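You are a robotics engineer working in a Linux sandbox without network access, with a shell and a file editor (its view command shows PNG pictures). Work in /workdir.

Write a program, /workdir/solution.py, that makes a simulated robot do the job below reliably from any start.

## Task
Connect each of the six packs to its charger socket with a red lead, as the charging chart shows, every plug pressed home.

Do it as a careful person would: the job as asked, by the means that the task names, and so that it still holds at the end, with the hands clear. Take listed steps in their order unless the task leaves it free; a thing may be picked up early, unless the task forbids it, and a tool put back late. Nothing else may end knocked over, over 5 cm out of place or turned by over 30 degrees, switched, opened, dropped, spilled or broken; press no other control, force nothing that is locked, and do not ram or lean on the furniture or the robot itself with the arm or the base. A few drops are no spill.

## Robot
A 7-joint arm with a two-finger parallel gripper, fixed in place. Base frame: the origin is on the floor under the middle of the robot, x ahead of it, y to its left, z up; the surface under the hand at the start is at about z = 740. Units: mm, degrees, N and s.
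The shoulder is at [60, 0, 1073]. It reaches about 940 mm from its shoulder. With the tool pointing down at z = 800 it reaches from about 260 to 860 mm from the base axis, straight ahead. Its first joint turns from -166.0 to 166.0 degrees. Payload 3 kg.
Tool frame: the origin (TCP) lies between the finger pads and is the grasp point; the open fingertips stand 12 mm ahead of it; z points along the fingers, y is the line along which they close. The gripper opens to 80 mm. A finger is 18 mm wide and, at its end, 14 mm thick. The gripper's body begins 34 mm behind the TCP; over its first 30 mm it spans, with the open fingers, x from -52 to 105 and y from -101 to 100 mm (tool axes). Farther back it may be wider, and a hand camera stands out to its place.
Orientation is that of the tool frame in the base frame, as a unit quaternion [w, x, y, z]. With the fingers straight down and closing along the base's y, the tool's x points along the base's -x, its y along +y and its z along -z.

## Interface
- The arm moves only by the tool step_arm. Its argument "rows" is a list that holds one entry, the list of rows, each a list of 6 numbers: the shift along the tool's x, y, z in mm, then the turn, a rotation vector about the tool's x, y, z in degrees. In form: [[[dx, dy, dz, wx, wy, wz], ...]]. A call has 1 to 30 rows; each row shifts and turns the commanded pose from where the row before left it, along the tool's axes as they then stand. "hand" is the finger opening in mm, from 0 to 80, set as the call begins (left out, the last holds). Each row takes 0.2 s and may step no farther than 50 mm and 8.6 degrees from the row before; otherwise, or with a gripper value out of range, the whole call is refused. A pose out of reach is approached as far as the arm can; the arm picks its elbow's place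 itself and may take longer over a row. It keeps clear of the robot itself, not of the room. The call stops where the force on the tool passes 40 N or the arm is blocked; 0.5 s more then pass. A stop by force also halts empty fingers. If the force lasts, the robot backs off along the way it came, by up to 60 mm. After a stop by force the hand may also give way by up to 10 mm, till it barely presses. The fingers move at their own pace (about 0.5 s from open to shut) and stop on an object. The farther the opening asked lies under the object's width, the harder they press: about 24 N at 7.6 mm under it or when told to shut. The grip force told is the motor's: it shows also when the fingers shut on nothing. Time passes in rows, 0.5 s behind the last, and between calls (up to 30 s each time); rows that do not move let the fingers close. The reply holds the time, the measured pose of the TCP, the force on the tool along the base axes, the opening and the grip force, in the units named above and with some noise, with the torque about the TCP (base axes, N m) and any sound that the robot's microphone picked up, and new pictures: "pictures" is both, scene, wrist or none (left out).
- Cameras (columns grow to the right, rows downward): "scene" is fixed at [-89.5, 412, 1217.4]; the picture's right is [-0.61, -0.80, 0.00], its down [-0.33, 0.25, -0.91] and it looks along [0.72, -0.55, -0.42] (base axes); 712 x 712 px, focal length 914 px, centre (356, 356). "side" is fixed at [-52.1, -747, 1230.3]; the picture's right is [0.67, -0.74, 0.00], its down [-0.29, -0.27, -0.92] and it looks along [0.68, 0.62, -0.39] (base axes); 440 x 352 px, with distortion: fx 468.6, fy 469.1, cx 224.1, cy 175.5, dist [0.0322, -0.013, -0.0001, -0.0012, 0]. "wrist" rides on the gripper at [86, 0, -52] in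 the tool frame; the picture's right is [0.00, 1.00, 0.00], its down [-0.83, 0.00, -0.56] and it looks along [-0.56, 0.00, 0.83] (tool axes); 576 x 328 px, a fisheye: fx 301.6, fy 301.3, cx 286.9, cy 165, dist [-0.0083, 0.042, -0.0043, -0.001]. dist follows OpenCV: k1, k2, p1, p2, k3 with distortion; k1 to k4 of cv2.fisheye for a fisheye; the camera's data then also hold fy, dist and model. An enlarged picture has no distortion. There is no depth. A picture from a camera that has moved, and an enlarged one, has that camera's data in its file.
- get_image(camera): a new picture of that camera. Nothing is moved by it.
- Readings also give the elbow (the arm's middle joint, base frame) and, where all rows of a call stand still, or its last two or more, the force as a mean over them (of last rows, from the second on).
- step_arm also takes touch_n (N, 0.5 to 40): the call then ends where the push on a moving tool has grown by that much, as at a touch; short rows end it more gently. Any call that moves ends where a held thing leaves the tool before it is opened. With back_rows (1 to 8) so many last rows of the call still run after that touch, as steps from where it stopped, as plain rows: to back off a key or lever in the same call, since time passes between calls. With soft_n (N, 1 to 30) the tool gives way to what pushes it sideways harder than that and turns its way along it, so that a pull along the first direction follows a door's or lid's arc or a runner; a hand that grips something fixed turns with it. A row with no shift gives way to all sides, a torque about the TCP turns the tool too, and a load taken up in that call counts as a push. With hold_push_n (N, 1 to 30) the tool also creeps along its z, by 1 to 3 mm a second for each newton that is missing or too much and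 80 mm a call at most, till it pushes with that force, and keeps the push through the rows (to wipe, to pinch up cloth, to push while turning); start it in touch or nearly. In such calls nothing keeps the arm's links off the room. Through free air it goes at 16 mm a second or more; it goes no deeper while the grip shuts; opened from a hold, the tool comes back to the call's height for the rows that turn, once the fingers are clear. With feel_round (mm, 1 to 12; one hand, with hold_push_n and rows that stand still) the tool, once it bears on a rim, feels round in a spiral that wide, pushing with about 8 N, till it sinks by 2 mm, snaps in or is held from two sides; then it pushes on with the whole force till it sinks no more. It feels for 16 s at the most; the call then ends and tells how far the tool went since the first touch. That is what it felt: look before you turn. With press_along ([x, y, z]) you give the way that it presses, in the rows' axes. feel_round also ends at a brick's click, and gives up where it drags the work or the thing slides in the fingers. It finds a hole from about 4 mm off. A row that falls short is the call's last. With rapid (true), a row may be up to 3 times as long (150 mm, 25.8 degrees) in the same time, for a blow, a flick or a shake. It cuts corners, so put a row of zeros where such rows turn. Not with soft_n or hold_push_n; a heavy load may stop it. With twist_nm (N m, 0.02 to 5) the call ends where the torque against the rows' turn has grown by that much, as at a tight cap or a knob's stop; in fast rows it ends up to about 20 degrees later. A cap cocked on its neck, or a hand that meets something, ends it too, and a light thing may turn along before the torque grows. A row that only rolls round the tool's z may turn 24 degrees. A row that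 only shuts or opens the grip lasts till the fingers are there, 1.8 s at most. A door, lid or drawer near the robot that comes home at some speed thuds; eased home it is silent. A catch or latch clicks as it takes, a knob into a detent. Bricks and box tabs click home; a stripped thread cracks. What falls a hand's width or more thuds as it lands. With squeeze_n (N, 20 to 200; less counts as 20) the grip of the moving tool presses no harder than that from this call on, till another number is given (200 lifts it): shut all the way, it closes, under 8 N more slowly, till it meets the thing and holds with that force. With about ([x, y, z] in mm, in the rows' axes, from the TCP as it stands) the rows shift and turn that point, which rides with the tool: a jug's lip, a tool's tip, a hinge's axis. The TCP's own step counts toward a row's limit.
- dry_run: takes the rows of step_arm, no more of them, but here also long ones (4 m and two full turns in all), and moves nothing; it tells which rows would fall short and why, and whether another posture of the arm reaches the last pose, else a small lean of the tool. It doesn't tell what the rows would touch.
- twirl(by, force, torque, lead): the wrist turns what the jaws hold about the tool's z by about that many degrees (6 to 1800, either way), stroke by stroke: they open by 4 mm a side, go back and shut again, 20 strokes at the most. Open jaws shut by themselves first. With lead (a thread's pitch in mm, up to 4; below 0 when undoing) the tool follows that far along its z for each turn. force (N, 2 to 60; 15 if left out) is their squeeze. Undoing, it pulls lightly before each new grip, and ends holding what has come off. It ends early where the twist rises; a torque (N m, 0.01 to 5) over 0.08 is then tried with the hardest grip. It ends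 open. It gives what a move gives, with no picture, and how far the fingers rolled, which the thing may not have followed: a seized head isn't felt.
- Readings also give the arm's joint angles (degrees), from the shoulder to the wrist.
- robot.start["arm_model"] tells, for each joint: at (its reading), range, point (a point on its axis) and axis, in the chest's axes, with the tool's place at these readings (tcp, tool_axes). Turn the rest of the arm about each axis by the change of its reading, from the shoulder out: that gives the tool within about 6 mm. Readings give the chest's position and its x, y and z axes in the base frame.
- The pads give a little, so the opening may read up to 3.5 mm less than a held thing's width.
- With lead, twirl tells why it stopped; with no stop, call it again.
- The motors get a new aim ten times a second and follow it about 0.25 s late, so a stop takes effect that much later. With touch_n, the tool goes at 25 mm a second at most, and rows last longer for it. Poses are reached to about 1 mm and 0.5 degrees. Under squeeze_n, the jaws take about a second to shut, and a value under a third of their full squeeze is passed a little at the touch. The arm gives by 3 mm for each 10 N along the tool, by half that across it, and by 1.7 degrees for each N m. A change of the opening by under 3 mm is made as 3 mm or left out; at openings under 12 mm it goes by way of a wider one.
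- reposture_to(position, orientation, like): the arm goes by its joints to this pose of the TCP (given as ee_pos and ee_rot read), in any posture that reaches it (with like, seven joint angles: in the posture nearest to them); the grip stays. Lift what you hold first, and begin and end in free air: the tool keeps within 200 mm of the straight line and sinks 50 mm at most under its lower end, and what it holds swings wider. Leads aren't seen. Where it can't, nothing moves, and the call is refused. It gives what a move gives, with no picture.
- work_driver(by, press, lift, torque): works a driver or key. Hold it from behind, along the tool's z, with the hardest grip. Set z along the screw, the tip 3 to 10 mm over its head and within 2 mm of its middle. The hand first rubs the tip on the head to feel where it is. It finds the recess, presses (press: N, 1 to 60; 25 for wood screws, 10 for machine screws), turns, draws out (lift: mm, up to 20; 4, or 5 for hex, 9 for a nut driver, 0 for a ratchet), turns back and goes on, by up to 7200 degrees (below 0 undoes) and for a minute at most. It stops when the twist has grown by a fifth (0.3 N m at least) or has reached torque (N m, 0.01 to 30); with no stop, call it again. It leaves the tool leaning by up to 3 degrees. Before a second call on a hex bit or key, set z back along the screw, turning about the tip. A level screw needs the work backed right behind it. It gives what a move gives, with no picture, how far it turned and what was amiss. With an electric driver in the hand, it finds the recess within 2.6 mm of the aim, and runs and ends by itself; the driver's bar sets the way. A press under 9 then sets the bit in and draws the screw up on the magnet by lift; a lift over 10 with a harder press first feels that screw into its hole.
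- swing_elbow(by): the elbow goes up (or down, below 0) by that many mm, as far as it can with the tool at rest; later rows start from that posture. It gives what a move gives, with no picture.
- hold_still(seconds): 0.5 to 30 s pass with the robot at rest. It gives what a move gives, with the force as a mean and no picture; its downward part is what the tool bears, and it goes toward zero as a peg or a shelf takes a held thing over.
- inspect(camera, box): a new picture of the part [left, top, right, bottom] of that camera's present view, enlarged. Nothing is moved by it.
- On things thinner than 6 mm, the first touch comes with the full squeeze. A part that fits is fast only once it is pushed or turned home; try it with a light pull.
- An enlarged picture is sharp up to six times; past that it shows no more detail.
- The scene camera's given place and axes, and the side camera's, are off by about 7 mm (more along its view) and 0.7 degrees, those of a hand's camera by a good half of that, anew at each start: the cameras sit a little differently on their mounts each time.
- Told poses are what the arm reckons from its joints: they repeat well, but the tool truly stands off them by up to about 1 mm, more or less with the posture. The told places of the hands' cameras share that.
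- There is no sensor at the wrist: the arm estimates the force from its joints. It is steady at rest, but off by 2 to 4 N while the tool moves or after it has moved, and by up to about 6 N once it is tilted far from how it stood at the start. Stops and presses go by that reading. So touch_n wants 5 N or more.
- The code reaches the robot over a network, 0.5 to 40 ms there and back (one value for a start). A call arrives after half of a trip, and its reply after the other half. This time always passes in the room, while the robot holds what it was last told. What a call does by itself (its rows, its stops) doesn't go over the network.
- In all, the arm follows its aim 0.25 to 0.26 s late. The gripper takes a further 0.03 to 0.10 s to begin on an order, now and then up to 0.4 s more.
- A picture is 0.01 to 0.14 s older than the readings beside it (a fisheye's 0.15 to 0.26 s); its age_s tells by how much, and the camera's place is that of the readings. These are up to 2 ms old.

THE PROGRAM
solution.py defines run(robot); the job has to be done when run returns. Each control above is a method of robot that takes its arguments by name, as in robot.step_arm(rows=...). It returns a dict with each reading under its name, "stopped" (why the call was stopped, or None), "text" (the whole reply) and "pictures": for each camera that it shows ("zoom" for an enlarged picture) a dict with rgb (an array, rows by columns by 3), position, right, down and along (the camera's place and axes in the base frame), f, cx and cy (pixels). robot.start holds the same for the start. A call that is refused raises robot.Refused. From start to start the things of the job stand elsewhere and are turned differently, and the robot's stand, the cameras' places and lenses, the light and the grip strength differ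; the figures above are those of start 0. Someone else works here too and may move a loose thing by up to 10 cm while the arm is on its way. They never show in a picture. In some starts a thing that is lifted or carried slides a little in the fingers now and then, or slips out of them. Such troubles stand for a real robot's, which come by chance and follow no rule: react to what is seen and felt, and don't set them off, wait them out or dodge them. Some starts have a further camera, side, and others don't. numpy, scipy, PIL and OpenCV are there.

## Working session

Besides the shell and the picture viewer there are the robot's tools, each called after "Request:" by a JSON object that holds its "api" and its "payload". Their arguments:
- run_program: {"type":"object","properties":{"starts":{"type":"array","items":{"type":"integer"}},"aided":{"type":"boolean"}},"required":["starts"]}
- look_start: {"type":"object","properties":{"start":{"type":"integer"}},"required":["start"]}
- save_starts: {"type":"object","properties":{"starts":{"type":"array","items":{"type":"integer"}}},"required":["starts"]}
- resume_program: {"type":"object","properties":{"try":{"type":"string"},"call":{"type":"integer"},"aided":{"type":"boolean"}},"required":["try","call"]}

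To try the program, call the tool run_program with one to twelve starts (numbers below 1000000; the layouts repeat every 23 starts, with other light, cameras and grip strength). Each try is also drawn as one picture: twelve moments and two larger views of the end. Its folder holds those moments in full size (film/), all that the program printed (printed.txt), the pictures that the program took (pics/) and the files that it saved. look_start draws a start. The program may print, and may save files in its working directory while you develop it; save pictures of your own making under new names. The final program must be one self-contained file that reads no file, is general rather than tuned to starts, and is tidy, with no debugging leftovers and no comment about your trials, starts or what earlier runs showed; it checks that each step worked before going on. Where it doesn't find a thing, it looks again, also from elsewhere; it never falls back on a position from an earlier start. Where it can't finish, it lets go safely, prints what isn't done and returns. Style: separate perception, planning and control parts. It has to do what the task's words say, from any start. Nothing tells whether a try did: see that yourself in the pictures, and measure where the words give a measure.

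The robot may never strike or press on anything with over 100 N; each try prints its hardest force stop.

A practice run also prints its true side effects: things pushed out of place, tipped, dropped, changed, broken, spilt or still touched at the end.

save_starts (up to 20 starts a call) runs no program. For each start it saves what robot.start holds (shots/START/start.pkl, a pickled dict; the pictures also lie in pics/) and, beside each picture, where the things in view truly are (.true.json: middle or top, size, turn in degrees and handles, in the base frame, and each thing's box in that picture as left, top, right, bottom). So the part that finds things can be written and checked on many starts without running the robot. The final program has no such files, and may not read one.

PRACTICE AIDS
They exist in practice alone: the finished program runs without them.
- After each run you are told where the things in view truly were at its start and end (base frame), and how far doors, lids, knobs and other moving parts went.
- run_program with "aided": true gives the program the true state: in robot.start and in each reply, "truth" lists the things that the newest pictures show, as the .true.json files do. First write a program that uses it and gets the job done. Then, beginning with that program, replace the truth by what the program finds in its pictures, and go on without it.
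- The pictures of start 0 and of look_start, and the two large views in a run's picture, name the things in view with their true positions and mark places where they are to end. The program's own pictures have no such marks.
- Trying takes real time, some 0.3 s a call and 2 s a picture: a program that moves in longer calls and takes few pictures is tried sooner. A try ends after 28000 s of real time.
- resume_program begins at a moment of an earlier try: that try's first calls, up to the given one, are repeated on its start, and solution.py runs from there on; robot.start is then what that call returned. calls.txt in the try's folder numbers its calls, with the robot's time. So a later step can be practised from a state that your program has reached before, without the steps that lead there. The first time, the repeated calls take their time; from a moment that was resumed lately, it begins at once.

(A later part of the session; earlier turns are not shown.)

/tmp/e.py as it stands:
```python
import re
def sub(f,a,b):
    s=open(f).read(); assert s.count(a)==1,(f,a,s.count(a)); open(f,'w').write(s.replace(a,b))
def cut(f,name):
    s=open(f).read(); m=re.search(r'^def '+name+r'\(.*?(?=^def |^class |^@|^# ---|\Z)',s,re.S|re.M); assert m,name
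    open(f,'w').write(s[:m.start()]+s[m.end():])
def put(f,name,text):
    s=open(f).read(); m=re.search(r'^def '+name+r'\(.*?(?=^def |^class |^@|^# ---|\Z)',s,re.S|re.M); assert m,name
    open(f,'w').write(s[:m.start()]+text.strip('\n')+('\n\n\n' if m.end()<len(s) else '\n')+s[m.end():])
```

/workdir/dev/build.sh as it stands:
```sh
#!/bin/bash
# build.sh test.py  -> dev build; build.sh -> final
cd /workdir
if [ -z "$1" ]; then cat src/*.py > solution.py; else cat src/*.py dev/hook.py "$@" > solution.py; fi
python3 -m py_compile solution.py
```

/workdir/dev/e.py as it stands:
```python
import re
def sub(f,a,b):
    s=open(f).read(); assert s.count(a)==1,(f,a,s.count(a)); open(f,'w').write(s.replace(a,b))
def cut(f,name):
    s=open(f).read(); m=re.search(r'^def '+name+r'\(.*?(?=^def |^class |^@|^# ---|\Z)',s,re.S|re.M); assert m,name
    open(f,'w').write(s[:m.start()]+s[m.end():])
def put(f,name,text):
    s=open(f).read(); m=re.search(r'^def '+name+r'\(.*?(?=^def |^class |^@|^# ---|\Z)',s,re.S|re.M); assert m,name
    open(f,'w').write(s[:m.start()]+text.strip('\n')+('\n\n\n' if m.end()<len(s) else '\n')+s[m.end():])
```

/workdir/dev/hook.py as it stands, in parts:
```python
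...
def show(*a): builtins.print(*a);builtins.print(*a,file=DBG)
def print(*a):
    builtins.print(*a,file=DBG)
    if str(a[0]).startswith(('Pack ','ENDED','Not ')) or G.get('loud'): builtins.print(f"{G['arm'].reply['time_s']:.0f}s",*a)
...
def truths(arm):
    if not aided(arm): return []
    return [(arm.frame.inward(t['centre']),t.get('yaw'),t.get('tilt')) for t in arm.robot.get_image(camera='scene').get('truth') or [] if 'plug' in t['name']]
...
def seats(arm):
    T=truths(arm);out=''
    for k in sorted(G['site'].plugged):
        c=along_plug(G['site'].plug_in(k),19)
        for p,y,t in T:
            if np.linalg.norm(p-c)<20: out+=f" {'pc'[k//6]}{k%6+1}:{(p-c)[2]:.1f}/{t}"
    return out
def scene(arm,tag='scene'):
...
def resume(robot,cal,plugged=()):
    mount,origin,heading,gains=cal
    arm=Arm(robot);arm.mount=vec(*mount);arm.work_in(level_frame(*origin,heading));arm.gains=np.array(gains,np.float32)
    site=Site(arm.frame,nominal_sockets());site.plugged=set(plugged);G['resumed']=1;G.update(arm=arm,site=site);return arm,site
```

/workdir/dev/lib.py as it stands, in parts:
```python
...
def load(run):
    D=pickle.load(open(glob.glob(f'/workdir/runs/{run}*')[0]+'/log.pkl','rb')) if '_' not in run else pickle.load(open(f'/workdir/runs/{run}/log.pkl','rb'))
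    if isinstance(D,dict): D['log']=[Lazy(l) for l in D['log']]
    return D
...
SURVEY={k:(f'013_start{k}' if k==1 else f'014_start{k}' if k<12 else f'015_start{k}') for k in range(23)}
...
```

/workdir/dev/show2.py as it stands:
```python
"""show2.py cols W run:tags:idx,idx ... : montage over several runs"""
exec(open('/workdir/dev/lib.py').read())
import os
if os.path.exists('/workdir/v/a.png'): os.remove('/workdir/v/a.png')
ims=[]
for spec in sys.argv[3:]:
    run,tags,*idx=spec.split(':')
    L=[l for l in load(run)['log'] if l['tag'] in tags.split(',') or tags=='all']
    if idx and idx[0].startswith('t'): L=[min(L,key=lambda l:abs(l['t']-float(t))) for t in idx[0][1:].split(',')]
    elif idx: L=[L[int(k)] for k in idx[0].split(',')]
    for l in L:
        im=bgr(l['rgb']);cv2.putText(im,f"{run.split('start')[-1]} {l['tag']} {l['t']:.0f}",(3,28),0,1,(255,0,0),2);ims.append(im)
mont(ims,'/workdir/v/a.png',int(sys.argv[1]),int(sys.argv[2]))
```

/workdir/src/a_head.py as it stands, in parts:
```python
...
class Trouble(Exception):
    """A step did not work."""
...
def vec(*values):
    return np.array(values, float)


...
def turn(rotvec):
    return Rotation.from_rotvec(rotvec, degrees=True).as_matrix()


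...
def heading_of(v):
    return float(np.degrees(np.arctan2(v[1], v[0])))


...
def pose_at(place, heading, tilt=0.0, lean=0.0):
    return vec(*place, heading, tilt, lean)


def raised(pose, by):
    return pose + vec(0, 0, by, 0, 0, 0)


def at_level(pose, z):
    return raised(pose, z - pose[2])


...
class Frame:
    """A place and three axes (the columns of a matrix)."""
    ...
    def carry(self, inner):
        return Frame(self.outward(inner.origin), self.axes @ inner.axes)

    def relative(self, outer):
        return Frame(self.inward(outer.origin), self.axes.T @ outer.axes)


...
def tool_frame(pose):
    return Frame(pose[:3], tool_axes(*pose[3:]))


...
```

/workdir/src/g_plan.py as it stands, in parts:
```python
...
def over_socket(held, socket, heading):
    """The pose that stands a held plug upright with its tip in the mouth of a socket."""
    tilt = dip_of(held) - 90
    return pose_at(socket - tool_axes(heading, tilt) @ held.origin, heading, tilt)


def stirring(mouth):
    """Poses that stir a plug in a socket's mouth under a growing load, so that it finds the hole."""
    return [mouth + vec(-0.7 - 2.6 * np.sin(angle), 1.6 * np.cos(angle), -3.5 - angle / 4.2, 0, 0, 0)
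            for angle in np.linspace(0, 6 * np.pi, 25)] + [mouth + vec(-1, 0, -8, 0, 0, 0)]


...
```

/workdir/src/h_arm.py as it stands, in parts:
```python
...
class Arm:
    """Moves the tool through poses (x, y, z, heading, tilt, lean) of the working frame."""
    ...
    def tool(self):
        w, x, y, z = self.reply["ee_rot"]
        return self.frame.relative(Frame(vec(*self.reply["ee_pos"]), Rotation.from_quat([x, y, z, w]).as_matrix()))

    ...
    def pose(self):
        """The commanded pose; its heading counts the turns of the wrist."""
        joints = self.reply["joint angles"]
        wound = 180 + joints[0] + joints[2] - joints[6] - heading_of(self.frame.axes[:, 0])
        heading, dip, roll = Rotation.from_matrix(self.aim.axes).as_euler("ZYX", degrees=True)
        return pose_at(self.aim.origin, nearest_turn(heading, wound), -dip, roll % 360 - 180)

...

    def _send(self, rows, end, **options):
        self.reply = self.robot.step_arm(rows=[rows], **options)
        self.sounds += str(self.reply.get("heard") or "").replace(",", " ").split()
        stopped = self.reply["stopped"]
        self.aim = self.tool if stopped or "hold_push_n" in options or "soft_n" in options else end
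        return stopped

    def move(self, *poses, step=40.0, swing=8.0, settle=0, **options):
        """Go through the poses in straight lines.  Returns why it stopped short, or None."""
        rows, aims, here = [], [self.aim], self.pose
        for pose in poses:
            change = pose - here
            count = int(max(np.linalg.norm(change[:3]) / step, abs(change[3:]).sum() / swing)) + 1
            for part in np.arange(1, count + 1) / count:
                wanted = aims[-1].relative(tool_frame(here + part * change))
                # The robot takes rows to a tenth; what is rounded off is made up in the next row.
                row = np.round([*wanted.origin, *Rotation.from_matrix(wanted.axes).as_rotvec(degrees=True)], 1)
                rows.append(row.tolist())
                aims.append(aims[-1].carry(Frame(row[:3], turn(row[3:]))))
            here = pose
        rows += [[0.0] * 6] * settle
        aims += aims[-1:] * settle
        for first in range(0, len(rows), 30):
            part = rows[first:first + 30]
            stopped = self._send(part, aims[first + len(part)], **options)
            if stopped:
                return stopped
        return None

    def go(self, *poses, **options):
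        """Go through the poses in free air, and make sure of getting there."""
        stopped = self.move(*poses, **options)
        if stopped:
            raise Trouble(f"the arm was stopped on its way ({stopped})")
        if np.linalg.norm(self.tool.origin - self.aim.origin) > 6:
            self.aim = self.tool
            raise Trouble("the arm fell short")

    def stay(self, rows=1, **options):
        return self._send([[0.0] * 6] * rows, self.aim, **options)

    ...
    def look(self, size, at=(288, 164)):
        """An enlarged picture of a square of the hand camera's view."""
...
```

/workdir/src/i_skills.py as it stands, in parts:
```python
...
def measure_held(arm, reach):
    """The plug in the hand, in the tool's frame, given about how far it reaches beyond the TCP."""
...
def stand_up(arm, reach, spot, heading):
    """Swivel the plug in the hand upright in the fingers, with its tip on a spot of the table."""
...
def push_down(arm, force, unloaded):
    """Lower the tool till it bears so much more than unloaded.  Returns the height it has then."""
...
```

```bash
cd /workdir; cat > dev/log.sh <<'E'
#!/bin/bash
# log.sh run [from_s [to_s]] : compact dbg log
grep -v -e pressed -e CAL -e '^Not yet' /workdir/runs/$1/dbg.txt | awk -v a=${2:-0} -v b=${3:-99999} '{if ($1 ~ /^[0-9]+s$/) t=$1+0} t>=a && t<=b' | sed -e 's/  */ /g' -e 's/ err\[[^]]*\]//' -e 's/ tilt[0-9]*//' -e 's/\([0-9]\)\.[0-9]*\([] ]\)/\1\2/g' -e 's/\[ /[/g' -e "s/ \['snap'\]//" -e 's/ [pc][1-6]:[-0-9.]*\/[0-3]\b//g' -e 's/ dz.*//' | cut -c1-190 | awk '/held/{printf "%s", " d" $(NF-1) ($NF=="T"?"T":""); next} /peck/{printf "%s", " pk"; next} /PACK|CHARGER| pick/{printf "%s", " | " $0; next} {printf "\n%s", $0}'; echo
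E
for r in 045_start16 045_start3; do echo "== $r"; dev/log.sh $r; done; dev/log.sh 045_start14 700;  dev/log.sh 045_start9 550
```

```text
== 045_start16

44s plug [-2 175 5 ] h163 p-0 r4 | 52s pick [-5 178 17 163 0 12 ] w 16
84s plug [-140 105 5 ] h98 p-1 r-180 | 90s pick [-139 97 14 97 12 0 ] w 16
122s plug [-135 -116 5] h-93 p-1 r179 | 130s pick [-135 -107 15 267 46 0 ] w 16 d39 d90 d90 pk | 171s PACK 3
184s plug [-70 120 16] h125 p36 r-62 | 191s pick [-67 116 29 119 20 0 ] w 9 d27T d93T d84T d86T pk | 246s CHARGER 5
258s TROUBLE in measure_plug a place that has to be looked at is out of reach [71 -260 280 180 30 -0 ] 79 
277s plug [5 -238 5] h-172 p-1 r-1 | 284s pick [14 -237 14 188 13 0 ] w 16
316s plug [-142 86 4] h92 p-1 r178 | 323s pick [-141 76 15 91 46 0 ] w 16 d39
334s TROUBLE in stand_up the arm fell short [-141 71 64 90 21 -0] 16 [83.1, 14.4, -12.8, 148.1, 70.9, 23.4, 48]
358s plug [-141 80 5] h93 p-1 r178 | 365s pick [-143 71 19 111 46 -12 ] w 16 d41 d47 d41 d41
404s TROUBLE in stand_up the arm fell short [-143 65 62 89 25 0] 16 [78.1, 14.3, -10.4, 148.2, 76.0, 26.6, 41]
427s plug [-136 77 5] h95 p-0 r179 | 434s pick [-133 68 19 88 46 12 ] w 16 d41 d43 d]
472s plug [-131 60 5] h88 p-1 r178 | 480s pick [-131 51 15 88 46 0 ] w 16 d41 d47 d47 d47 d41 d87
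530s TROUBLE in plug_into_pack the arm fell short [-155 -32 244 90 7 0 ] 16 [64.1, -23.6, -12.0, 157.0, 3.9, 45.3, 95]
END
== 045_start3

42s plug [-72 -157 5] h165 p-1 r-1 | 49s pick [-64 -159 14 165 13 0 ] w 16
77s plug [-134 118 4] h90 p-1 r0 | 84s pick [-134 109 15 89 46 0 ] w 16 d43 d90 d90 pk | 123s PACK 4
136s TROUBLE in measure_plug a plug is not seen clearly [-64 -14 242 133 0 0 ] 80 
149s plug [-77 -138 16] h-141 p48 r171 | 156s pick [-75 -137 30 225 7 0 ] w 16 d42 d79 d87 d88 pk | 204s CHARGER 2
223s plug [12 182 5] h150 p-0 r2 | 230s pick [19 181 17 149 0 12 ] w 16
262s plug [-131 -116 4] h-91 p-1 r-2 | 269s pick [-131 -108 14 269 13 0 ] w 16
300s plug [-136 119 5] h90 p-1 r-0 | 307s pick [-136 110 15 89 46 0 ] w 16 d42 d90 d90 pk | 347s PACK 5
359s plug [21 -204 19] h-121 p53 r107 | 366s pick [21 -204 33 231 3 0 ] w 9 d45T d87T d86T pk | 416s CHARGER 6
434s plug [-3 245 6 ] h180 p-1 r3 | 442s pick [5 245 14 179 13 0 ] w 16
474s plug [-135 -115 5] h-91 p-1 r-2 | 481s pick [-135 -106 15 268 46 0 ] w 16 d46 d81 d91 d91 pk | 526s PACK 3
537s plug [-62 146 17 ] h129 p49 r161 | 545s pick [-63 143 30 142 6 -12 ] w 16 d32 d101 d101 pk pk pk | 613s CHARGER 5
629s plug [41 321 5] h-174 p-2 r-6 | 636s pick [49 322 14 186 13 0 ] w 16
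667s plug [-136 -117 5] h-92 p-1 r-0 | 675s pick [-135 -108 15 268 46 0 ] w 16 d48 d80 d90 d90 pk | 720s PACK 2
734s plug [-68 192 17] h131 p48 r159 | 741s pick [-69 189 31 144 6 -12 ] w 16 d35 d87 d87 pk | 782s CHARGER 1
803s plug [-17 -220 5] h179 p-1 r-2 | 810s pick [-9 -220 14 178 12 0 ] w 16
843s plug [-143 91 4] h91 p-0 r-177 | 850s pick [-143 82 15 91 46 0 ] w 16 d42 d90 d91 pk | 889s PACK 6
901s plug [-67 -243 17] h-130 p50 r19 | 909s pick [-68 -240 31 216 4 12 ] w 16 d42 d94 d94 pk pk | 966s CHARGER 4
988s plug [16 -275 5] h180 p-1 r-0  | 995s pick [25 -275 14 179 12 0 ] w 16
1028s plug [-147 88 5] h93 p-1 r-178  | 1035s pick [-147 79 15 93 46 0 ] w 16 d43 d87 d87 pk pk pk pk pk | 1122s PACK 1
1134s plug [-46 0 18] h-114 p54 r23  | 1141s pick [-48 2 32 223 0 12 ] w 16 d54 d89 d89 pk | 1183s CHARGER 3
END
 | 707s CHARGER 6
723s plug [-28 308 5] h-166 p-1 r0 | 730s pick [-20 310 14 194 13 0 ] w 16
760s plug [-135 -117 5] h-91 p-1 r0 | 768s pick [-135 -107 15 268 46 0 ] w 16 d40 d91 d91 pk pk pk pk pk | 856s PACK 1
868s plug [-46 254 17] h115 p49 r159 | 875s pick [-48 251 31 130 5 -12 ] w 16 d42 d93 d-7 d93 d-4
905s TROUBLE in measure_again the plug has shifted in the fingers [0 18 148 270 2 -0 ] 16 
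945s plug [-81 166 18] h-32 p69 r-3 | 958s pick [-90 171 30 152 -25 0 ] w 16 d87 d88 d88 pk pk pk pk pk
1033s TROUBLE in press_home a plug would not go into its socket [95 19 93 270 -2 -0 ] 16 
1066s plug [-78 101 19] h66 p59 r36 | 1074s pick [-84 101 32 123 -7 -12 ] w 9 d60T d81T d83T d85T d84T pk pk | 1146s CHARGER 3
1196s TROUBLE in fetch_lead no loose lead is found [81 400 280 179 30 0] 80 
1235s plug [-3 -172 5] h-165 p-1 r-1 | 1242s pick [-6 -176 17 195 0 -12 ] w 16
1274s plug [-127 103 5] h82 p-0 r-176 | 1281s pick [-128 93 15 81 46 0 ] w 16 d49 d80 d88 d88 pk | 1328s PACK 6
1342s plug [-88 -193 16] h-138 p36 r74 | 1349s pick [-85 -190 30 226 20 0 ] w 9 d39T d88T d88T pk | 1393s CHARGER 4
END
 | 570s CHARGER 1 | 588s pick [146 -194 12 120 0 0 ] w 3
618s plug [-222 -30 5] h166 p-1 r1 | 626s pick [-213 -32 14 165 12 0 ] w 16
656s plug [-120 93 5] h80 p-1 r-180 | 663s pick [-121 83 15 80 46 0 ] w 16 d49 d51 d85 d85 pk | 710s PACK 5
725s plug [41 -224 18] h-95 p55 r-41 | 731s pick [45 -223 32 297 0 -12 ] w 16 d57 d63 d74 d84 d86 d87 pk | 802s CHARGER 6
818s plug [98 328 5] h158 p-0 r2 | 825s pick [106 324 14 157 12 0 ] w 16
858s plug [-135 -120 5] h-92 p-1 r-3 | 866s pick [-134 -110 15 267 46 0 ] w 16 d40 d86 d85 pk | 908s PACK 1 c1:0.1/6
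920s plug [-66 239 17] h134 p52 r162 | 928s pick [-67 236 31 146 3 -12 ] w 16 d53 d90 d89 pk | 972s CHARGER 3 c1:0.1/6 c2:0.1/4
988s plug [22 -303 5] h-179 p-1 r-1  | 994s pick [31 -303 14 181 13 0 ] w 16
1032s plug [22 -301 5] h-180 p-1 r0  | 1038s pick [21 -301 12 180 1 0 ] w 16
1070s plug [-144 98 5] h93 p-0 r-176  | 1078s pick [-144 88 15 93 46 0 ] w 16 d50 d72 d88 d88 pk | 1125s PACK 6 c1:0.1/6 c2:0.1/4
1137s plug [-59 -246 18] h-124 p51 r22  | 1144s pick [-60 -243 32 221 4 12 ] w 16 d53 d82 d87 d87 pk | 1194s CHARGER 4 c1:0.1/6 c2:0.1/4
END c1:0.1/6 c2:0.1/4
```

View /workdir/runs/045_start9/film.png

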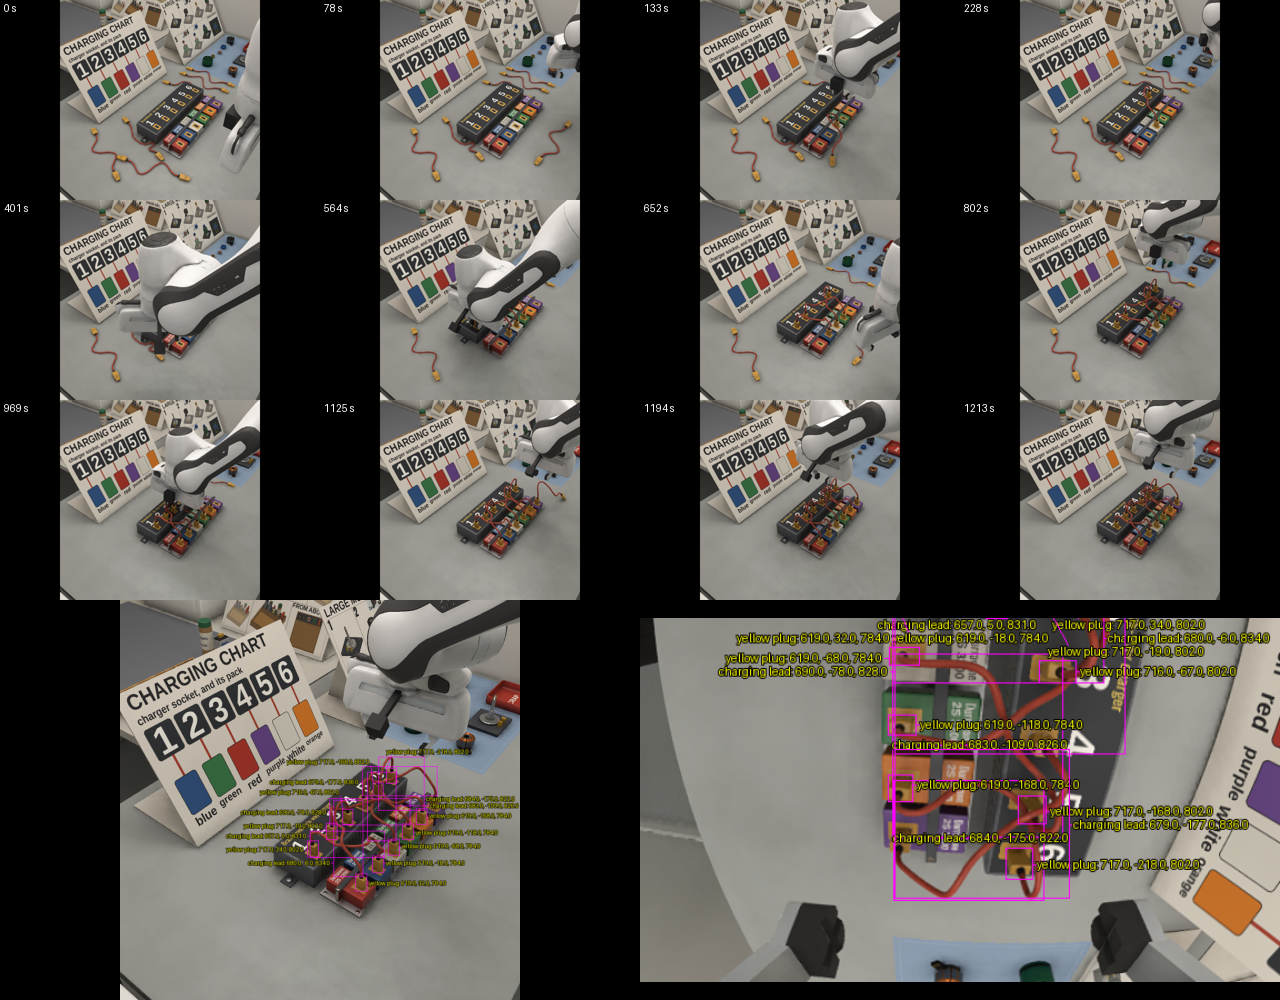

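```bash
cd /workdir
show(){ awk -v a=$2 -v b=$3 '{if ($1 ~ /^[0-9]+s$/) t=$1+0} t>=a && t<=b' runs/$1/dbg.txt | sed 's/  */ /g' | cut -c1-140; echo; }
show 045_start14 775 850; show 045_start14 960 1030;  show 045_start3 1040 1120; show 045_start3 548 610; grep -h TRUE runs/045_*/dbg.txt | sed 's/  */ /g'; cat runs/045_start9/printed.txt | tail -5; awk '$2>320 && $2<335' runs/045_start16/calls.txt; head -1 runs/045_start16/dbg.txt
```

```text
780s held [-7.8 -0.4 33.1] felt0.5 91 W
788s held [-8. -0.5 33.2] felt-0.1 91 W
 peck 0 0 touch -0.4 sunk 1.7 [-0.1 0.3 -2.1] []
 peck 0 2.2 touch -0.7 sunk 0.7 [ 0.9 0.3 -1.4] []
 peck 0 -2.2 touch -0.9 sunk 2.0 [ 0.1 0.7 -2.9] []
 peck 1.8 0 touch -1.2 sunk 1.3 [-1. -0.1 -2.5] []
 peck -1.8 0 touch -1.6 sunk 2.7 [ 1.2 0.3 -4.3] []

962s held [-4.8 0.2 33.1] felt1.1 87 W
967s held [-4.7 0.2 32.4] felt0.7 88 W
978s held [-4.6 -0.4 32.5] felt-0.1 88 W
 peck 0 0 touch 2.6 sunk 0.4 [-0.2 -1.4 2.2] []
 peck 0 2.2 touch 1.6 sunk 0.2 [-1.4 -2.1 1.4] []
 peck 0 -2.2 touch 2.4 sunk 0.2 [-0.8 -1.8 2.2] []
 peck 1.8 0 touch 1.6 sunk -0.3 [-0.2 -1.2 1.9] []
 peck -1.8 0 touch 2.3 sunk 0.2 [-1.1 -1.5 2.1] []

1047s held [-6.1 -0.2 31.9] felt-0.1 87 W
1054s held [-6. -0.6 31.5] felt0.5 87 W
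 peck 0 0 touch -0.8 sunk 1.3 [-0.2 0.2 -2.1] []
 peck 0 2.2 touch -0.8 sunk 1.5 [-0.2 -0.7 -2.3] []
 peck 0 -2.2 touch -0.9 sunk 0.1 [ 1. 0.2 -1. ] []
 peck 1.8 0 touch -0.8 sunk 1.0 [-1.3 0.4 -1.8] []
 peck -1.8 0 touch -0.9 sunk 2.8 [ 1.4 0.5 -3.7] []
1118s pressed [-0.6 0.4 -7.7] [ 0. -0. 0.] ['snap']

548s held [11.5 -0.4 27.9] felt0.7 32 W
557s held [-11.9 -0.2 30.8] felt0.3 101 W
568s held [-12.9 -0.2 30.8] felt-0.0 101 W
 peck 0 0 touch 2.0 sunk 0.0 [1.6 1.1 2. ] []
 peck 0 2.2 touch -0.9 sunk 0.1 [ 0.5 0. -1. ] []
 peck 0 -2.2 touch 1.8 sunk 10.8 [ 0.8 1.2 -9. ] ['snap']
608s pressed [ 0.8 -0.9 -9. ] [ 0. 0. -0.] ['snap']

1077s held [ 9.6 1. 32.9] TRUE[ 2.7 1.1 -1.3]t39 felt-0.0 60 T
1085s held [ 1.4 0.2 33.3] TRUE[1. 0.3 0.3]t25 felt0.1 81 T
1092s held [ 0. 0.2 33.5] TRUE[ 0.6 0.3 -0.3]t23 felt0.0 83 T
1098s held [-0.8 -0.1 33.5] TRUE[0.5 0.4 0. ]t21 felt0.0 85 T
1111s held [-0.2 -0.2 33.4] TRUE[ 0.6 -0.5 -0.6]t2 felt0.0 84 T
1352s held [ 9.1 -0.6 28.9] TRUE[ 0.8 -0.5 -2. ]t60 felt0.1 39 T
1361s held [-12.4 -0. 32.7] TRUE[-0.3 0.4 -0.3]t16 felt0.0 88 T
1371s held [-11.5 -0.3 32.6] TRUE[ 0.7 -0.4 -0.6]t1 felt0.0 88 T
194s held [ 9.3 0.9 27.9] TRUE[ 4. 1. -2.2]t61 felt0.0 27 T
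204s held [-14.7 -0.4 31.6] TRUE[1.2 0.5 0.9]t13 felt0.0 93 T
220s held [-9.5 -0.2 31.3] TRUE[-1.4 -0.4 1.9]t10 felt0.0 84 T
222s held [-10. 0.1 31.4] TRUE[-0.7 -1.1 1.5]t10 felt0.0 86 T
376s held [12.1 0. 29.9] TRUE[ 1. -0.2 -0.2]t50 felt0.0 45 T
385s held [-6.3 0.4 33.3] TRUE[1.3 0.5 0.8]t18 felt0.0 87 T
395s held [-6.9 0.2 33.3] TRUE[0.6 0.4 0.9]t1 felt0.1 86 T
END  p1:0.1/0 p2:0.1/1 p3:0.1/1 p4:0.1/2 p5:0.1/1 c1:0.1/6 c2:0.1/4 c3:0.1/3 c5:0.1/1 c6:0.1/1
192 321.3 s step_arm
193 322.9 s step_arm
194 325.4 s step_arm
195 326.4 s step_arm
196 326.4 s inspect
197 328.4 s step_arm
198 333.1 s step_arm
199 334.5 s step_arm
200 334.5 s inspect
CAL= ([0.404, 3.505, -4.428, 0.285, 0.46, -0.217], [362.39, 442.48, 740.93], 44.86, [0.9928, 0.9885, 1.0201]) [97.3 -0.  50.9]
```

```bash
cd /workdir; awk '($2>786 && $2<792)||($2>976 && $2<983)' runs/045_start14/calls.txt; head -1 runs/045_start14/dbg.txt; python3 dev/show2.py 4 380 045_start14:measure_held:t788,978,899 045_start14:pack:4 045_start14:trouble:1 045_start14:charger:4 045_start16:measure_held:t380,455
```

```text
485 787.0 s step_arm
486 787.9 s step_arm
487 787.9 s inspect
488 789.7 s step_arm
489 791.2 s step_arm
600 977.0 s step_arm
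601 978.0 s step_arm
602 978.0 s inspect
603 979.8 s step_arm
604 980.5 s step_arm
605 982.0 s step_arm
CAL= ([1.162, -3.22, -1.435, -0.07, 0.229, -0.064], [568.49, -193.92, 740.03], -0.154, [0.9957, 0.9873, 1.017]) [97.3 -0.  51. ]
```

View /workdir/v/a.png

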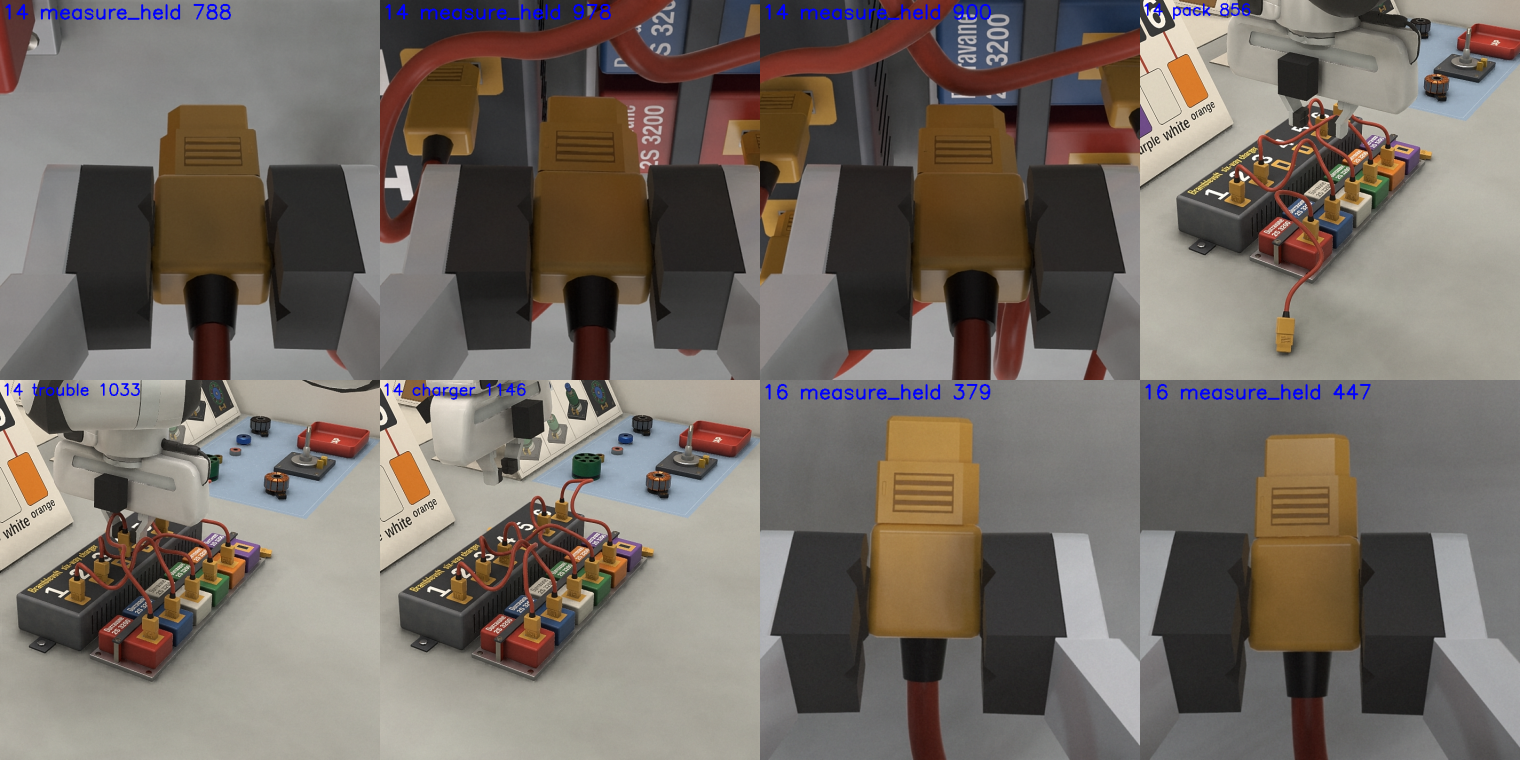

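```bash
cd /workdir; cat > dev/t_a.py <<'E'
def _run(robot):
    t=robot.start['time_s']
    if t<400:
        arm,site=resume(robot,([0.404, 3.505, -4.428, 0.285, 0.46, -0.217], [362.39, 442.48, 740.93], 44.86, [0.9928, 0.9885, 1.0201]),(2,10))
        G['loud']=1;G['tr']=1
        _s=Arm._send
        def send(self,rows,end,**o):
            r=_s(self,rows,end,**o)
            print(len(rows),self.tool.origin,self.aim.origin,self.force,self.reply['joint angles'],[l for l in self.reply['text'].split('\n') if ':' not in l[:22] ])
            return r
        Arm._send=send
        stand_up(arm,25,vec(-141,76,0),90)
        return
    arm,site=resume(robot,([1.162, -3.22, -1.435, -0.07, 0.229, -0.064], [568.49, -193.92, 740.03], -0.154, [0.9957, 0.9873, 1.017]),(1,2,3,4,6,7,10,11)+((0,) if t>900 else ()))
    G['loud']=1;G['tr']=1
    k=8 if t>900 else 0
    held=measure_held(arm,33);m=over_socket(held,site.sockets[k],270)
    def st(s):
        arm.stay(2)
        T=[(p-site.sockets[k],y,t) for p,y,t in truths(arm) if np.linalg.norm(p-site.sockets[k])<45]
        print(s,arm.tool.origin-m[:3],arm.force,np.array(arm.reply['moment'])*10,T,seats(arm)[-60:],arm.sounds)
    arm.go(at_level(m,arm.pose[2]),step=12)
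    for z in (20,10,3):
        arm.go(raised(m,z),step=5);st(z)
    arm.look(138,at=(287,259));scene(arm)
    arm.move(raised(m,-3),step=2);st(-3)
    arm.move(*stirring(m));st('stir');arm.look(138,at=(287,259))
    push_down(arm,17,0);st('push')
E
dev/build.sh dev/t_a.py
```

```text
(no output)
```

Request:
{"api": "resume_program", "payload": {"try": "045_start16", "call": 196, "aided": true}}

```text
start 16: the program ran to its end; ended at 356 s after 23 calls; force stops 0; side effects: ch lead4 a is still touched; ch lead4 is still touched; picture: runs/046_start16/film.png
truly, at the start (base frame, mm): charging lead middle [326.0, 638.0, 746.0]; yellow plug middle [417.0, 664.0, 745.0], turned -62.0 degrees; yellow plug middle [236.0, 565.0, 745.0], turned -61.0 degrees; charging lead middle [259.0, 674.0, 743.0]; yellow plug middle [334.0, 745.0, 745.0], turned -46.0 degrees; yellow plug middle [184.0, 603.0, 745.0], turned -46.0 degrees; charging lead middle [178.0, 682.0, 743.0]; yellow plug middle [249.0, 756.0, 745.0], turned -44.0 degrees; yellow plug middle [107.0, 607.0, 745.0], turned -44.0 degrees; charging lead middle [605.0, 429.0, 753.0]; yellow plug middle [684.0, 504.0, 745.0], turned -43.0 degrees; yellow plug middle [543.0, 353.0, 745.0], turned -43.0 degrees; charging lead middle [600.0, 360.0, 743.0]; yellow plug middle [658.0, 443.0, 745.0], turned -37.0 degrees; yellow plug middle [534.0, 278.0, 745.0], turned -37.0 degrees; charging lead middle [643.0, 306.0, 743.0]
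truly, at the end (base frame, mm): charging lead middle [412.0, 465.0, 840.0]; yellow plug middle [344.0, 461.0, 784.0], turned -134.0 degrees; yellow plug middle [484.0, 458.0, 802.0], turned -136.0 degrees; charging lead middle [259.0, 674.0, 743.0]; yellow plug middle [334.0, 745.0, 745.0], turned -46.0 degrees; yellow plug middle [184.0, 603.0, 745.0], turned -46.0 degrees; charging lead middle [178.0, 682.0, 743.0]; yellow plug middle [249.0, 756.0, 745.0], turned -44.0 degrees; yellow plug middle [107.0, 607.0, 745.0], turned -44.0 degrees; charging lead middle [605.0, 429.0, 753.0]; yellow plug middle [684.0, 504.0, 745.0], turned -43.0 degrees; yellow plug middle [543.0, 353.0, 745.0], turned -43.0 degrees; charging lead middle [263.0, 344.0, 813.0]; yellow plug middle [213.0, 392.0, 784.0], turned 45.0 degrees; yellow plug middle [313.0, 281.0, 756.0], turned 38.0 degrees; charging lead middle [643.0, 306.0, 743.0]
  1. ]t59 felt-5.9 39 W
330s 6 [-141.8   78.2   44.9] [-141.8   78.5   42.5] [ 2.6  0.2 -0.9] [130.3, 32.3, -48.9, 142.0, 10.2, 31.6, 118.7] ["out of reach, approached as far as the arm can: row 6 (row 6: the arm would meet the robot's body; short by 3.0 mm and 6.0 degrees)", "joints allow a turn about the tool's z of: [0.0, -360.0]"]
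335s 21 [-141.6   85.1   37. ] [-141.8   86.3   33.1] [0.1 1.8 0.9] [93.2, 20.9, -16.5, 146.3, 57.1, 16.0, 67.6] ["joints allow a turn about the tool's z of: [60.0, -360.0]"]
336s 4 [-141.5   72.8   62. ] [-141.    76.1   60. ] [-0.9  2.7  1.8] [83.7, 14.9, -13.1, 147.8, 71.6, 23.4, 48.5] ["joints allow a turn about the tool's z of: [70.0, -260.0]"]
338s 2 [-141.4   72.6   62. ] [-141.    76.1   60. ] [-0.9  2.7  1.4] [83.7, 14.9, -13.1, 147.8, 71.6, 23.4, 48.5] ["joints allow a turn about the tool's z of: [70.0, -260.0]"]
338s 338s  held [13.8  0.5 28.8] TRUE[ 0.1 -0.2  0.4]t65 felt6.0 41 W
340s 6 [-141.6   76.9   44.3] [-141.5   78.4   41.3] [ 1.3  0.9 -1.3] [130.9, 32.9, -49.4, 142.1, 10.8, 31.5, 118.3] ["joints allow a turn about the tool's z of: [0.0, -360.0]"]
344s 21 [-141.7   84.9   35.4] [-141.5   85.6   31.7] [-0.3  1.6  1.2] [91.6, 21.1, -14.9, 146.2, 57.7, 15.4, 67.1] ["joints allow a turn about the tool's z of: [60.0, -360.0]"]
346s 4 [-140.9   72.7   62.4] [-141.   76.   60.] [0.3 2.8 2.8] [82.4, 14.9, -12.0, 147.8, 70.6, 23.4, 49.2] ["joints allow a turn about the tool's z of: [70.0, -260.0]"]
347s 2 [-140.9   72.6   62.3] [-141.   76.   60.] [0.8 2.8 3.1] [82.5, 14.9, -12.0, 147.8, 70.6, 23.3, 49.2] ["joints allow a turn about the tool's z of: [70.0, -260.0]"]
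347s 347s  held [13.3  0.  29.1] TRUE[ 0.5 -0.3  0.4]t63 felt4.2 41 W
349s 6 [-141.2   77.4   42.5] [-141.   79.   40.] [ 0.8 -1.6 -1. ] [130.1, 32.9, -48.7, 141.8, 11.0, 31.4, 118.2] ["joints allow a turn about the tool's z of: [0.0, -360.0]"]
353s 21 [-140.8   85.2   35.8] [-141.    86.3   30.5] [ 1.6 -1.3  8.7] [92.7, 21.2, -16.0, 146.0, 56.8, 15.9, 67.9] ["joints allow a turn about the tool's z of: [60.0, -360.0]"]
354s 3 [-141.3   73.1   62.8] [-141.   76.   60.] [-0.4  2.3  3.2] [83.0, 14.8, -12.5, 147.8, 70.5, 23.6, 49.4] ["joints allow a turn about the tool's z of: [70.0, -260.0]"]
356s 2 [-141.3   72.9   62.7] [-141.   76.   60.] [0.1 2.7 3.8] [83.0, 14.8, -12.5, 147.8, 70.6, 23.5, 49.3] ["joints allow a turn about the tool's z of: [70.0, -260.0]"]
356s 356s  held [-11.7   0.1  34.3] TRUE[-0.  -0.2  1.7]t16 felt1.3 95 W
END  p3:-0.6/1 c5:-0.6/0
```

Request:
{"api": "resume_program", "payload": {"try": "045_start14", "call": 487, "aided": true}}

```text
start 14: the program ran to its end; ended at 804 s after 34 calls; force stops 1, the hardest at 40 N; side effects: ch lead2 b is still touched; ch lead2 is still touched; picture: runs/047_start14/film.png
truly, at the start (base frame, mm): charging lead middle [639.0, -8.0, 745.0]; yellow plug middle [742.0, -10.0, 745.0], turned -90.0 degrees; yellow plug middle [536.0, -9.0, 745.0], turned -90.0 degrees; charging lead middle [613.0, 50.0, 743.0]; yellow plug middle [718.0, 61.0, 745.0], turned -82.0 degrees; yellow plug middle [509.0, 38.0, 745.0], turned -81.0 degrees; charging lead middle [644.0, 137.0, 743.0]; yellow plug middle [747.0, 160.0, 745.0], turned -75.0 degrees; yellow plug middle [541.0, 115.0, 745.0], turned -76.0 degrees; charging lead middle [680.0, -357.0, 746.0]; yellow plug middle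 [565.0, -366.0, 745.0], turned -75.0 degrees; charging lead middle [687.0, -390.0, 743.0]; yellow plug middle [784.0, -356.0, 745.0], turned -71.0 degrees; yellow plug middle [590.0, -424.0, 745.0], turned -71.0 degrees; charging lead middle [708.0, -482.0, 743.0]; yellow plug middle [804.0, -447.0, 745.0], turned -70.0 degrees
truly, at the end (base frame, mm): charging lead middle [633.0, -209.0, 829.0]; yellow plug middle [569.0, -168.0, 784.0], turned 1.0 degrees; charging lead middle [550.0, -38.0, 763.0]; yellow plug middle [512.0, 57.0, 746.0], turned 26.0 degrees; yellow plug middle [575.0, -133.0, 779.0], turned 13.0 degrees; charging lead middle [543.0, -22.0, 815.0]; yellow plug middle [491.0, 41.0, 756.0], turned 54.0 degrees; yellow plug middle [569.0, -67.0, 788.0], turned 0.0 degrees; charging lead middle [680.0, -357.0, 746.0]; yellow plug middle [565.0, -366.0, 745.0], turned -75.0 degrees; charging lead middle [631.0, -179.0, 835.0]; yellow plug middle [570.0, -218.0, 784.0], turned -1.0 degrees; yellow plug middle [666.0, -118.0, 802.0], turned -180.0 degrees; charging lead middle [547.0, -349.0, 765.0]; yellow plug middle [578.0, -253.0, 778.0], turned -17.0 degrees; yellow plug middle [506.0, -443.0, 746.0], turned -28.0 degrees
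785s 785s  held [-8.6  0.  35. ] TRUE[-1.4 -0.5  0.6]t4 felt-2.3 95 W
788s 20 [-0.2  0.2 19.9] [-0.3  0.1  0.4] [ 0.1 -1.6  1. ] [(array([ 0.2,  1.9, 39. ]), 0.0, 0)]  p2:-4.7/90 p3:0.3/1 p4:0.3/1 p5:-5.7/86 c2:0.3/1 c5:0.3/0 []
790s 10 [-0.2  0.2  9.9] [-0.   0.5  0.4] [-1.2 -0.6  1.9] [(array([ 0.2,  1.9, 29. ]), 0.0, 0)]  p2:-4.7/90 p3:0.3/1 p4:0.3/1 p5:-5.7/86 c2:0.3/1 c5:0.3/0 []
792s 3 [-0.1  0.2  2.6] [ 0.8 -0.3  0.8] [-0.1 -0.1 -0.1] [(array([ 0.2,  1.9, 21. ]), 0.0, 0)]  p2:-4.7/90 p3:0.3/1 p4:0.3/1 p5:-5.7/86 c2:0.3/1 c5:0.3/0 []
794s -3 [ 0.5  0.1 -1.6] [-0.5 -0.4  5. ] [ 0.8 -0.3 -0.6] [(array([ 1.2,  0.9, 17. ]), 0.0, 1)]  p2:-4.7/90 p3:0.3/1 p4:0.3/1 p5:-5.7/86 c2:0.3/1 c5:0.3/0 []
801s stir [ 0.1  0.5 -3.9] [-0.3 -0.6 10.4] [-1.  -1.7  0.7] [(array([ 0.2,  1.9, 16. ]), 0.0, 2)]  p2:-4.7/90 p3:0.3/1 p4:0.3/1 p5:-5.7/86 c2:0.3/1 c5:0.3/0 []
804s push [ 0.1  0.5 -4.7] [-1.9 -0.6 16.3] [-1.  -1.2  0.3] [(array([ 0.2,  1.9, 15. ]), 0.0, 2)]  p2:-4.7/90 p3:0.3/1 p4:0.3/1 p5:-5.7/86 c2:0.3/1 c5:0.3/0 []
END  p2:-4.7/90 p3:0.3/1 p4:0.3/1 p5:-5.7/86 c2:0.3/1 c5:0.3/0
```

```bash
cd /workdir
python3 - <<'E'
exec(open('/workdir/dev/lib.py').read())
for k in range(23):
    o,a=load(SURVEY[k])['log'][-1]['frame'];print(k,f"r{np.hypot(*o[:2]):.0f} b{heading_of(o):.0f} h{heading_of(a[:,0]):.0f}",end=' | ')
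E
python3 - <<'E'
exec(open('/workdir/dev/e.py').read())
H='/workdir/src/h_arm.py'
s=open(H).read()
a=s.index('    def _send');b=s.index('    def stay')
s=s[:a]+'''    def _send(self, rows, end, **options):
        self.reply = self.robot.step_arm(rows=[rows], **options)
        self.sounds += str(self.reply.get("heard") or "").replace(",", " ").split()
        stopped = self.reply["stopped"] or ("out of reach" if "out of reach" in self.reply["text"] else None)
        self.aim = self.tool if stopped else end
        return stopped

    def _rows(self, poses, step, swing):
        """The rows that lead through the poses in straight lines, and where each of them ends."""
        rows, aims, here = [], [self.aim], self.pose
        for pose in poses:
            change = pose - here
            count = int(max(np.linalg.norm(change[:3]) / step, abs(change[3:]).sum() / swing)) + 1
            for part in np.arange(1, count + 1) / count:
                wanted = aims[-1].relative(tool_frame(here + part * change))
                # The robot takes rows to a tenth; what is rounded off is made up in the next row.
                row = np.round([*wanted.origin, *Rotation.from_matrix(wanted.axes).as_rotvec(degrees=True)], 1)
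                rows.append(row.tolist())
                aims.append(aims[-1].carry(Frame(row[:3], turn(row[3:]))))
            here = pose
        return rows, aims[1:]

    def can(self, *poses):
        """Whether the arm, from its present posture, can go through these few poses."""
        return "fall short" not in self.robot.dry_run(rows=[self._rows(poses, 200, 30)[0]])["text"]

    def move(self, *poses, step=40.0, swing=8.0, settle=0, **options):
        """Go through the poses.  Returns why it stopped short, or None."""
        rows, aims = self._rows(poses, step, swing)
        rows += [[0.0] * 6] * settle
        aims += aims[-1:] * settle
        for first in range(0, len(rows), 30):
            stopped = self._send(rows[first:first + 30], aims[:first + 30][-1], **options)
            if stopped:
                return stopped
        return None

    def go(self, *poses, **options):
        """Go through the poses in free air, and make sure of getting there."""
        stopped = self.move(*poses, **options)
        if stopped:
            raise Trouble(f"the arm was stopped on its way ({stopped})")

'''+s[b:]
open(H,'w').write(s)
E
cat > dev/t_a.py <<'E'
def _run(robot):
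    arm,site=resume(robot,([0.404, 3.505, -4.428, 0.285, 0.46, -0.217], [362.39, 442.48, 740.93], 44.86, [0.9928, 0.9885, 1.0201]),(2,10))
    G['loud']=1
    t=time.time()
    for x,y in ((-141,76),(-141,0),(-141,-80),(-141,150),(-110,76),(-110,150),(-110,-150),(-85,76)):
        show(x,y,[h*arm.can(pose_at((x,y,60),h,15),pose_at((x,y,30),h,-33),pose_at((x,y,30),h,0),pose_at((x,y,60),h,15)) for h in (90,105,120,135,150,165,180,210,240,270)])
    show(time.time()-t,arm.stay(1),arm.reply['time_s'])
E
dev/build.sh dev/t_a.py
```

```text
0 r538 b-15 h0 | 1 r539 b-16 h0 | 2 r577 b-9 h-0 | 3 r571 b-4 h0 | 4 r576 b-9 h0 | 5 r521 b-5 h0 | 6 r519 b1 h-0 | 7 r570 b1 h0 | 8 r527 b-10 h0 | 9 r626 b-9 h-0 | 10 r587 b31 h45 | 11 r570 b1 h-0 | 12 r600 b-19 h0 | 13 r571 b41 h45 | 14 r601 b-19 h-0 | 15 r522 b-5 h0 | 16 r572 b51 h45 | 17 r527 b-10 h0 | 18 r519 b1 h-0 | 19 r538 b-15 h-0 | 20 r519 b1 h-0 | 21 r528 b-10 h0 | 22 r601 b-19 h0 | 
```

Request:
{"api": "resume_program", "payload": {"try": "045_start16", "call": 196, "aided": true}}

```text
start 16: the program ran to its end; ended at 330 s after 82 calls; force stops 0; side effects: ch lead4 a is still touched; picture: runs/048_start16/film.png
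truly, at the start (base frame, mm): charging lead middle [326.0, 638.0, 746.0]; yellow plug middle [417.0, 664.0, 745.0], turned -62.0 degrees; yellow plug middle [236.0, 565.0, 745.0], turned -61.0 degrees; charging lead middle [259.0, 674.0, 743.0]; yellow plug middle [334.0, 745.0, 745.0], turned -46.0 degrees; yellow plug middle [184.0, 603.0, 745.0], turned -46.0 degrees; charging lead middle [178.0, 682.0, 743.0]; yellow plug middle [249.0, 756.0, 745.0], turned -44.0 degrees; yellow plug middle [107.0, 607.0, 745.0], turned -44.0 degrees; charging lead middle [605.0, 429.0, 753.0]; yellow plug middle [684.0, 504.0, 745.0], turned -43.0 degrees; yellow plug middle [543.0, 353.0, 745.0], turned -43.0 degrees; charging lead middle [600.0, 360.0, 743.0]; yellow plug middle [658.0, 443.0, 745.0], turned -37.0 degrees; yellow plug middle [534.0, 278.0, 745.0], turned -37.0 degrees; charging lead middle [643.0, 306.0, 743.0]
truly, at the end (base frame, mm): charging lead middle [412.0, 465.0, 840.0]; yellow plug middle [344.0, 461.0, 784.0], turned -134.0 degrees; yellow plug middle [484.0, 458.0, 802.0], turned -136.0 degrees; charging lead middle [259.0, 674.0, 743.0]; yellow plug middle [334.0, 745.0, 745.0], turned -46.0 degrees; yellow plug middle [184.0, 603.0, 745.0], turned -46.0 degrees; charging lead middle [178.0, 682.0, 743.0]; yellow plug middle [249.0, 756.0, 745.0], turned -44.0 degrees; yellow plug middle [107.0, 607.0, 745.0], turned -44.0 degrees; charging lead middle [605.0, 429.0, 753.0]; yellow plug middle [684.0, 504.0, 745.0], turned -43.0 degrees; yellow plug middle [543.0, 353.0, 745.0], turned -43.0 degrees; charging lead middle [278.0, 335.0, 790.0]; yellow plug middle [206.0, 399.0, 786.0], turned 45.0 degrees; yellow plug middle [348.0,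 266.0, 751.0], turned 46.0 degrees; charging lead middle [643.0, 306.0, 743.0]
-141 76 [0, 0, 0, 0, 0, 165, 180, 210, 240, 270]
-141 0 [90, 105, 120, 0, 150, 165, 180, 210, 240, 270]
-141 -80 [90, 105, 120, 135, 150, 165, 180, 210, 240, 270]
-141 150 [0, 0, 0, 0, 0, 0, 180, 210, 240, 270]
-110 76 [90, 105, 120, 135, 0, 165, 180, 210, 240, 270]
-110 150 [0, 0, 0, 0, 0, 0, 180, 210, 240, 270]
-110 -150 [90, 105, 120, 135, 150, 165, 180, 210, 240, 270]
-85 76 [90, 105, 120, 135, 150, 165, 180, 210, 240, 270]
34.69465947151184 None 329.9
END  p3:-0.6/1 c5:-0.6/0
```

```bash
cd /workdir; for r in 041_start9 041_start14 045_start3 045_start9 045_start14; do grep -e peck -e PACK -e CHARGER runs/$r/dbg.txt | sed 's/\[ */[/; s/  */ /g' | awk '/peck/{printf "%s/%s%s ", $5, $10, ($NF ~ /snap/ ? "s":""); next}{printf "%s%s | ", substr($2,1,1), $3}' | tr -d ']'; echo; done
```

```text
-1.3/-4.5 P3 | -1.2/-2.1 -0.5/-1.2 -1.2/-8.s C5 | -0.9/-7.8s P4 | -1.4/-5.3 C2 | -2.0/-2.9 -1.2/-4.7 P2 | -2.0/-8.5s C1 | -1.9/-4.4 P5 | -0.5/-2.8 P1 | 
-1.6/-8.s P3 | -1.2/-8.5s C5 | -1.6/-8.s P4 | -0.8/-3.9 C2 | -1.3/-4.3 P2 | -0.7/-6.8s C1 | -1.1/-7.6s P5 | -1.6/-8.1s C6 | -1.1/-4.4 P1 | 2.5/-8.9s C3 | -1.5/-7.5s P6 | -1.1/-4.3 P6 | 
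-1.3/-8.3s P4 | -1.2/-4.4 C2 | -1.7/-8.1s P5 | -0.8/-4.7 C6 | -1.5/-8.1s P3 | 2.0/2. -0.9/-1. 1.8/-9.s C5 | -2.0/-8.3s P2 | -1.2/-4.2 C1 | -1.3/-4.3 P6 | -0.3/-1.1 -1.4/-4.9 C4 | -0.8/-2.1 -0.8/-2.3 -0.9/-1. -0.8/-1.8 -0.9/-3.7 P1 | -1.2/-4.3 C3 | 
-1.6/-8.s P3 | -1.3/-7.6s C5 | -1.1/-7.7s P4 | -1.3/-4.7 C2 | -1.3/-4.7 P2 | -1.0/-4.4 C1 | -1.8/-4.7 P5 | -0.5/-3.5 C6 | 0.2/-8.s P1 | -1.2/-8.2s C3 | -1.7/-4.4 P6 | -1.1/-4.4 C4 | 
-1.2/-5. P3 | -1.3/-4.6 C5 | -1.1/-4.3 P4 | -0.8/-3.6 C2 | -1.0/-4.1 P2 | -1.0/-4.8 C1 | -1.9/-8.3s P5 | -1.5/-7.7s C6 | -0.4/-2.1 -0.7/-1.4 -0.9/-2.9 -1.2/-2.5 -1.6/-4.3 P1 | 2.6/2.2 1.6/1.4 2.4/2.2 1.6/1.9 2.3/2.1 -1.3/-3. -1.4/-4.7 C3 | -1.5/-7.9s P6 | -1.8/-8.7s C4 | 
```

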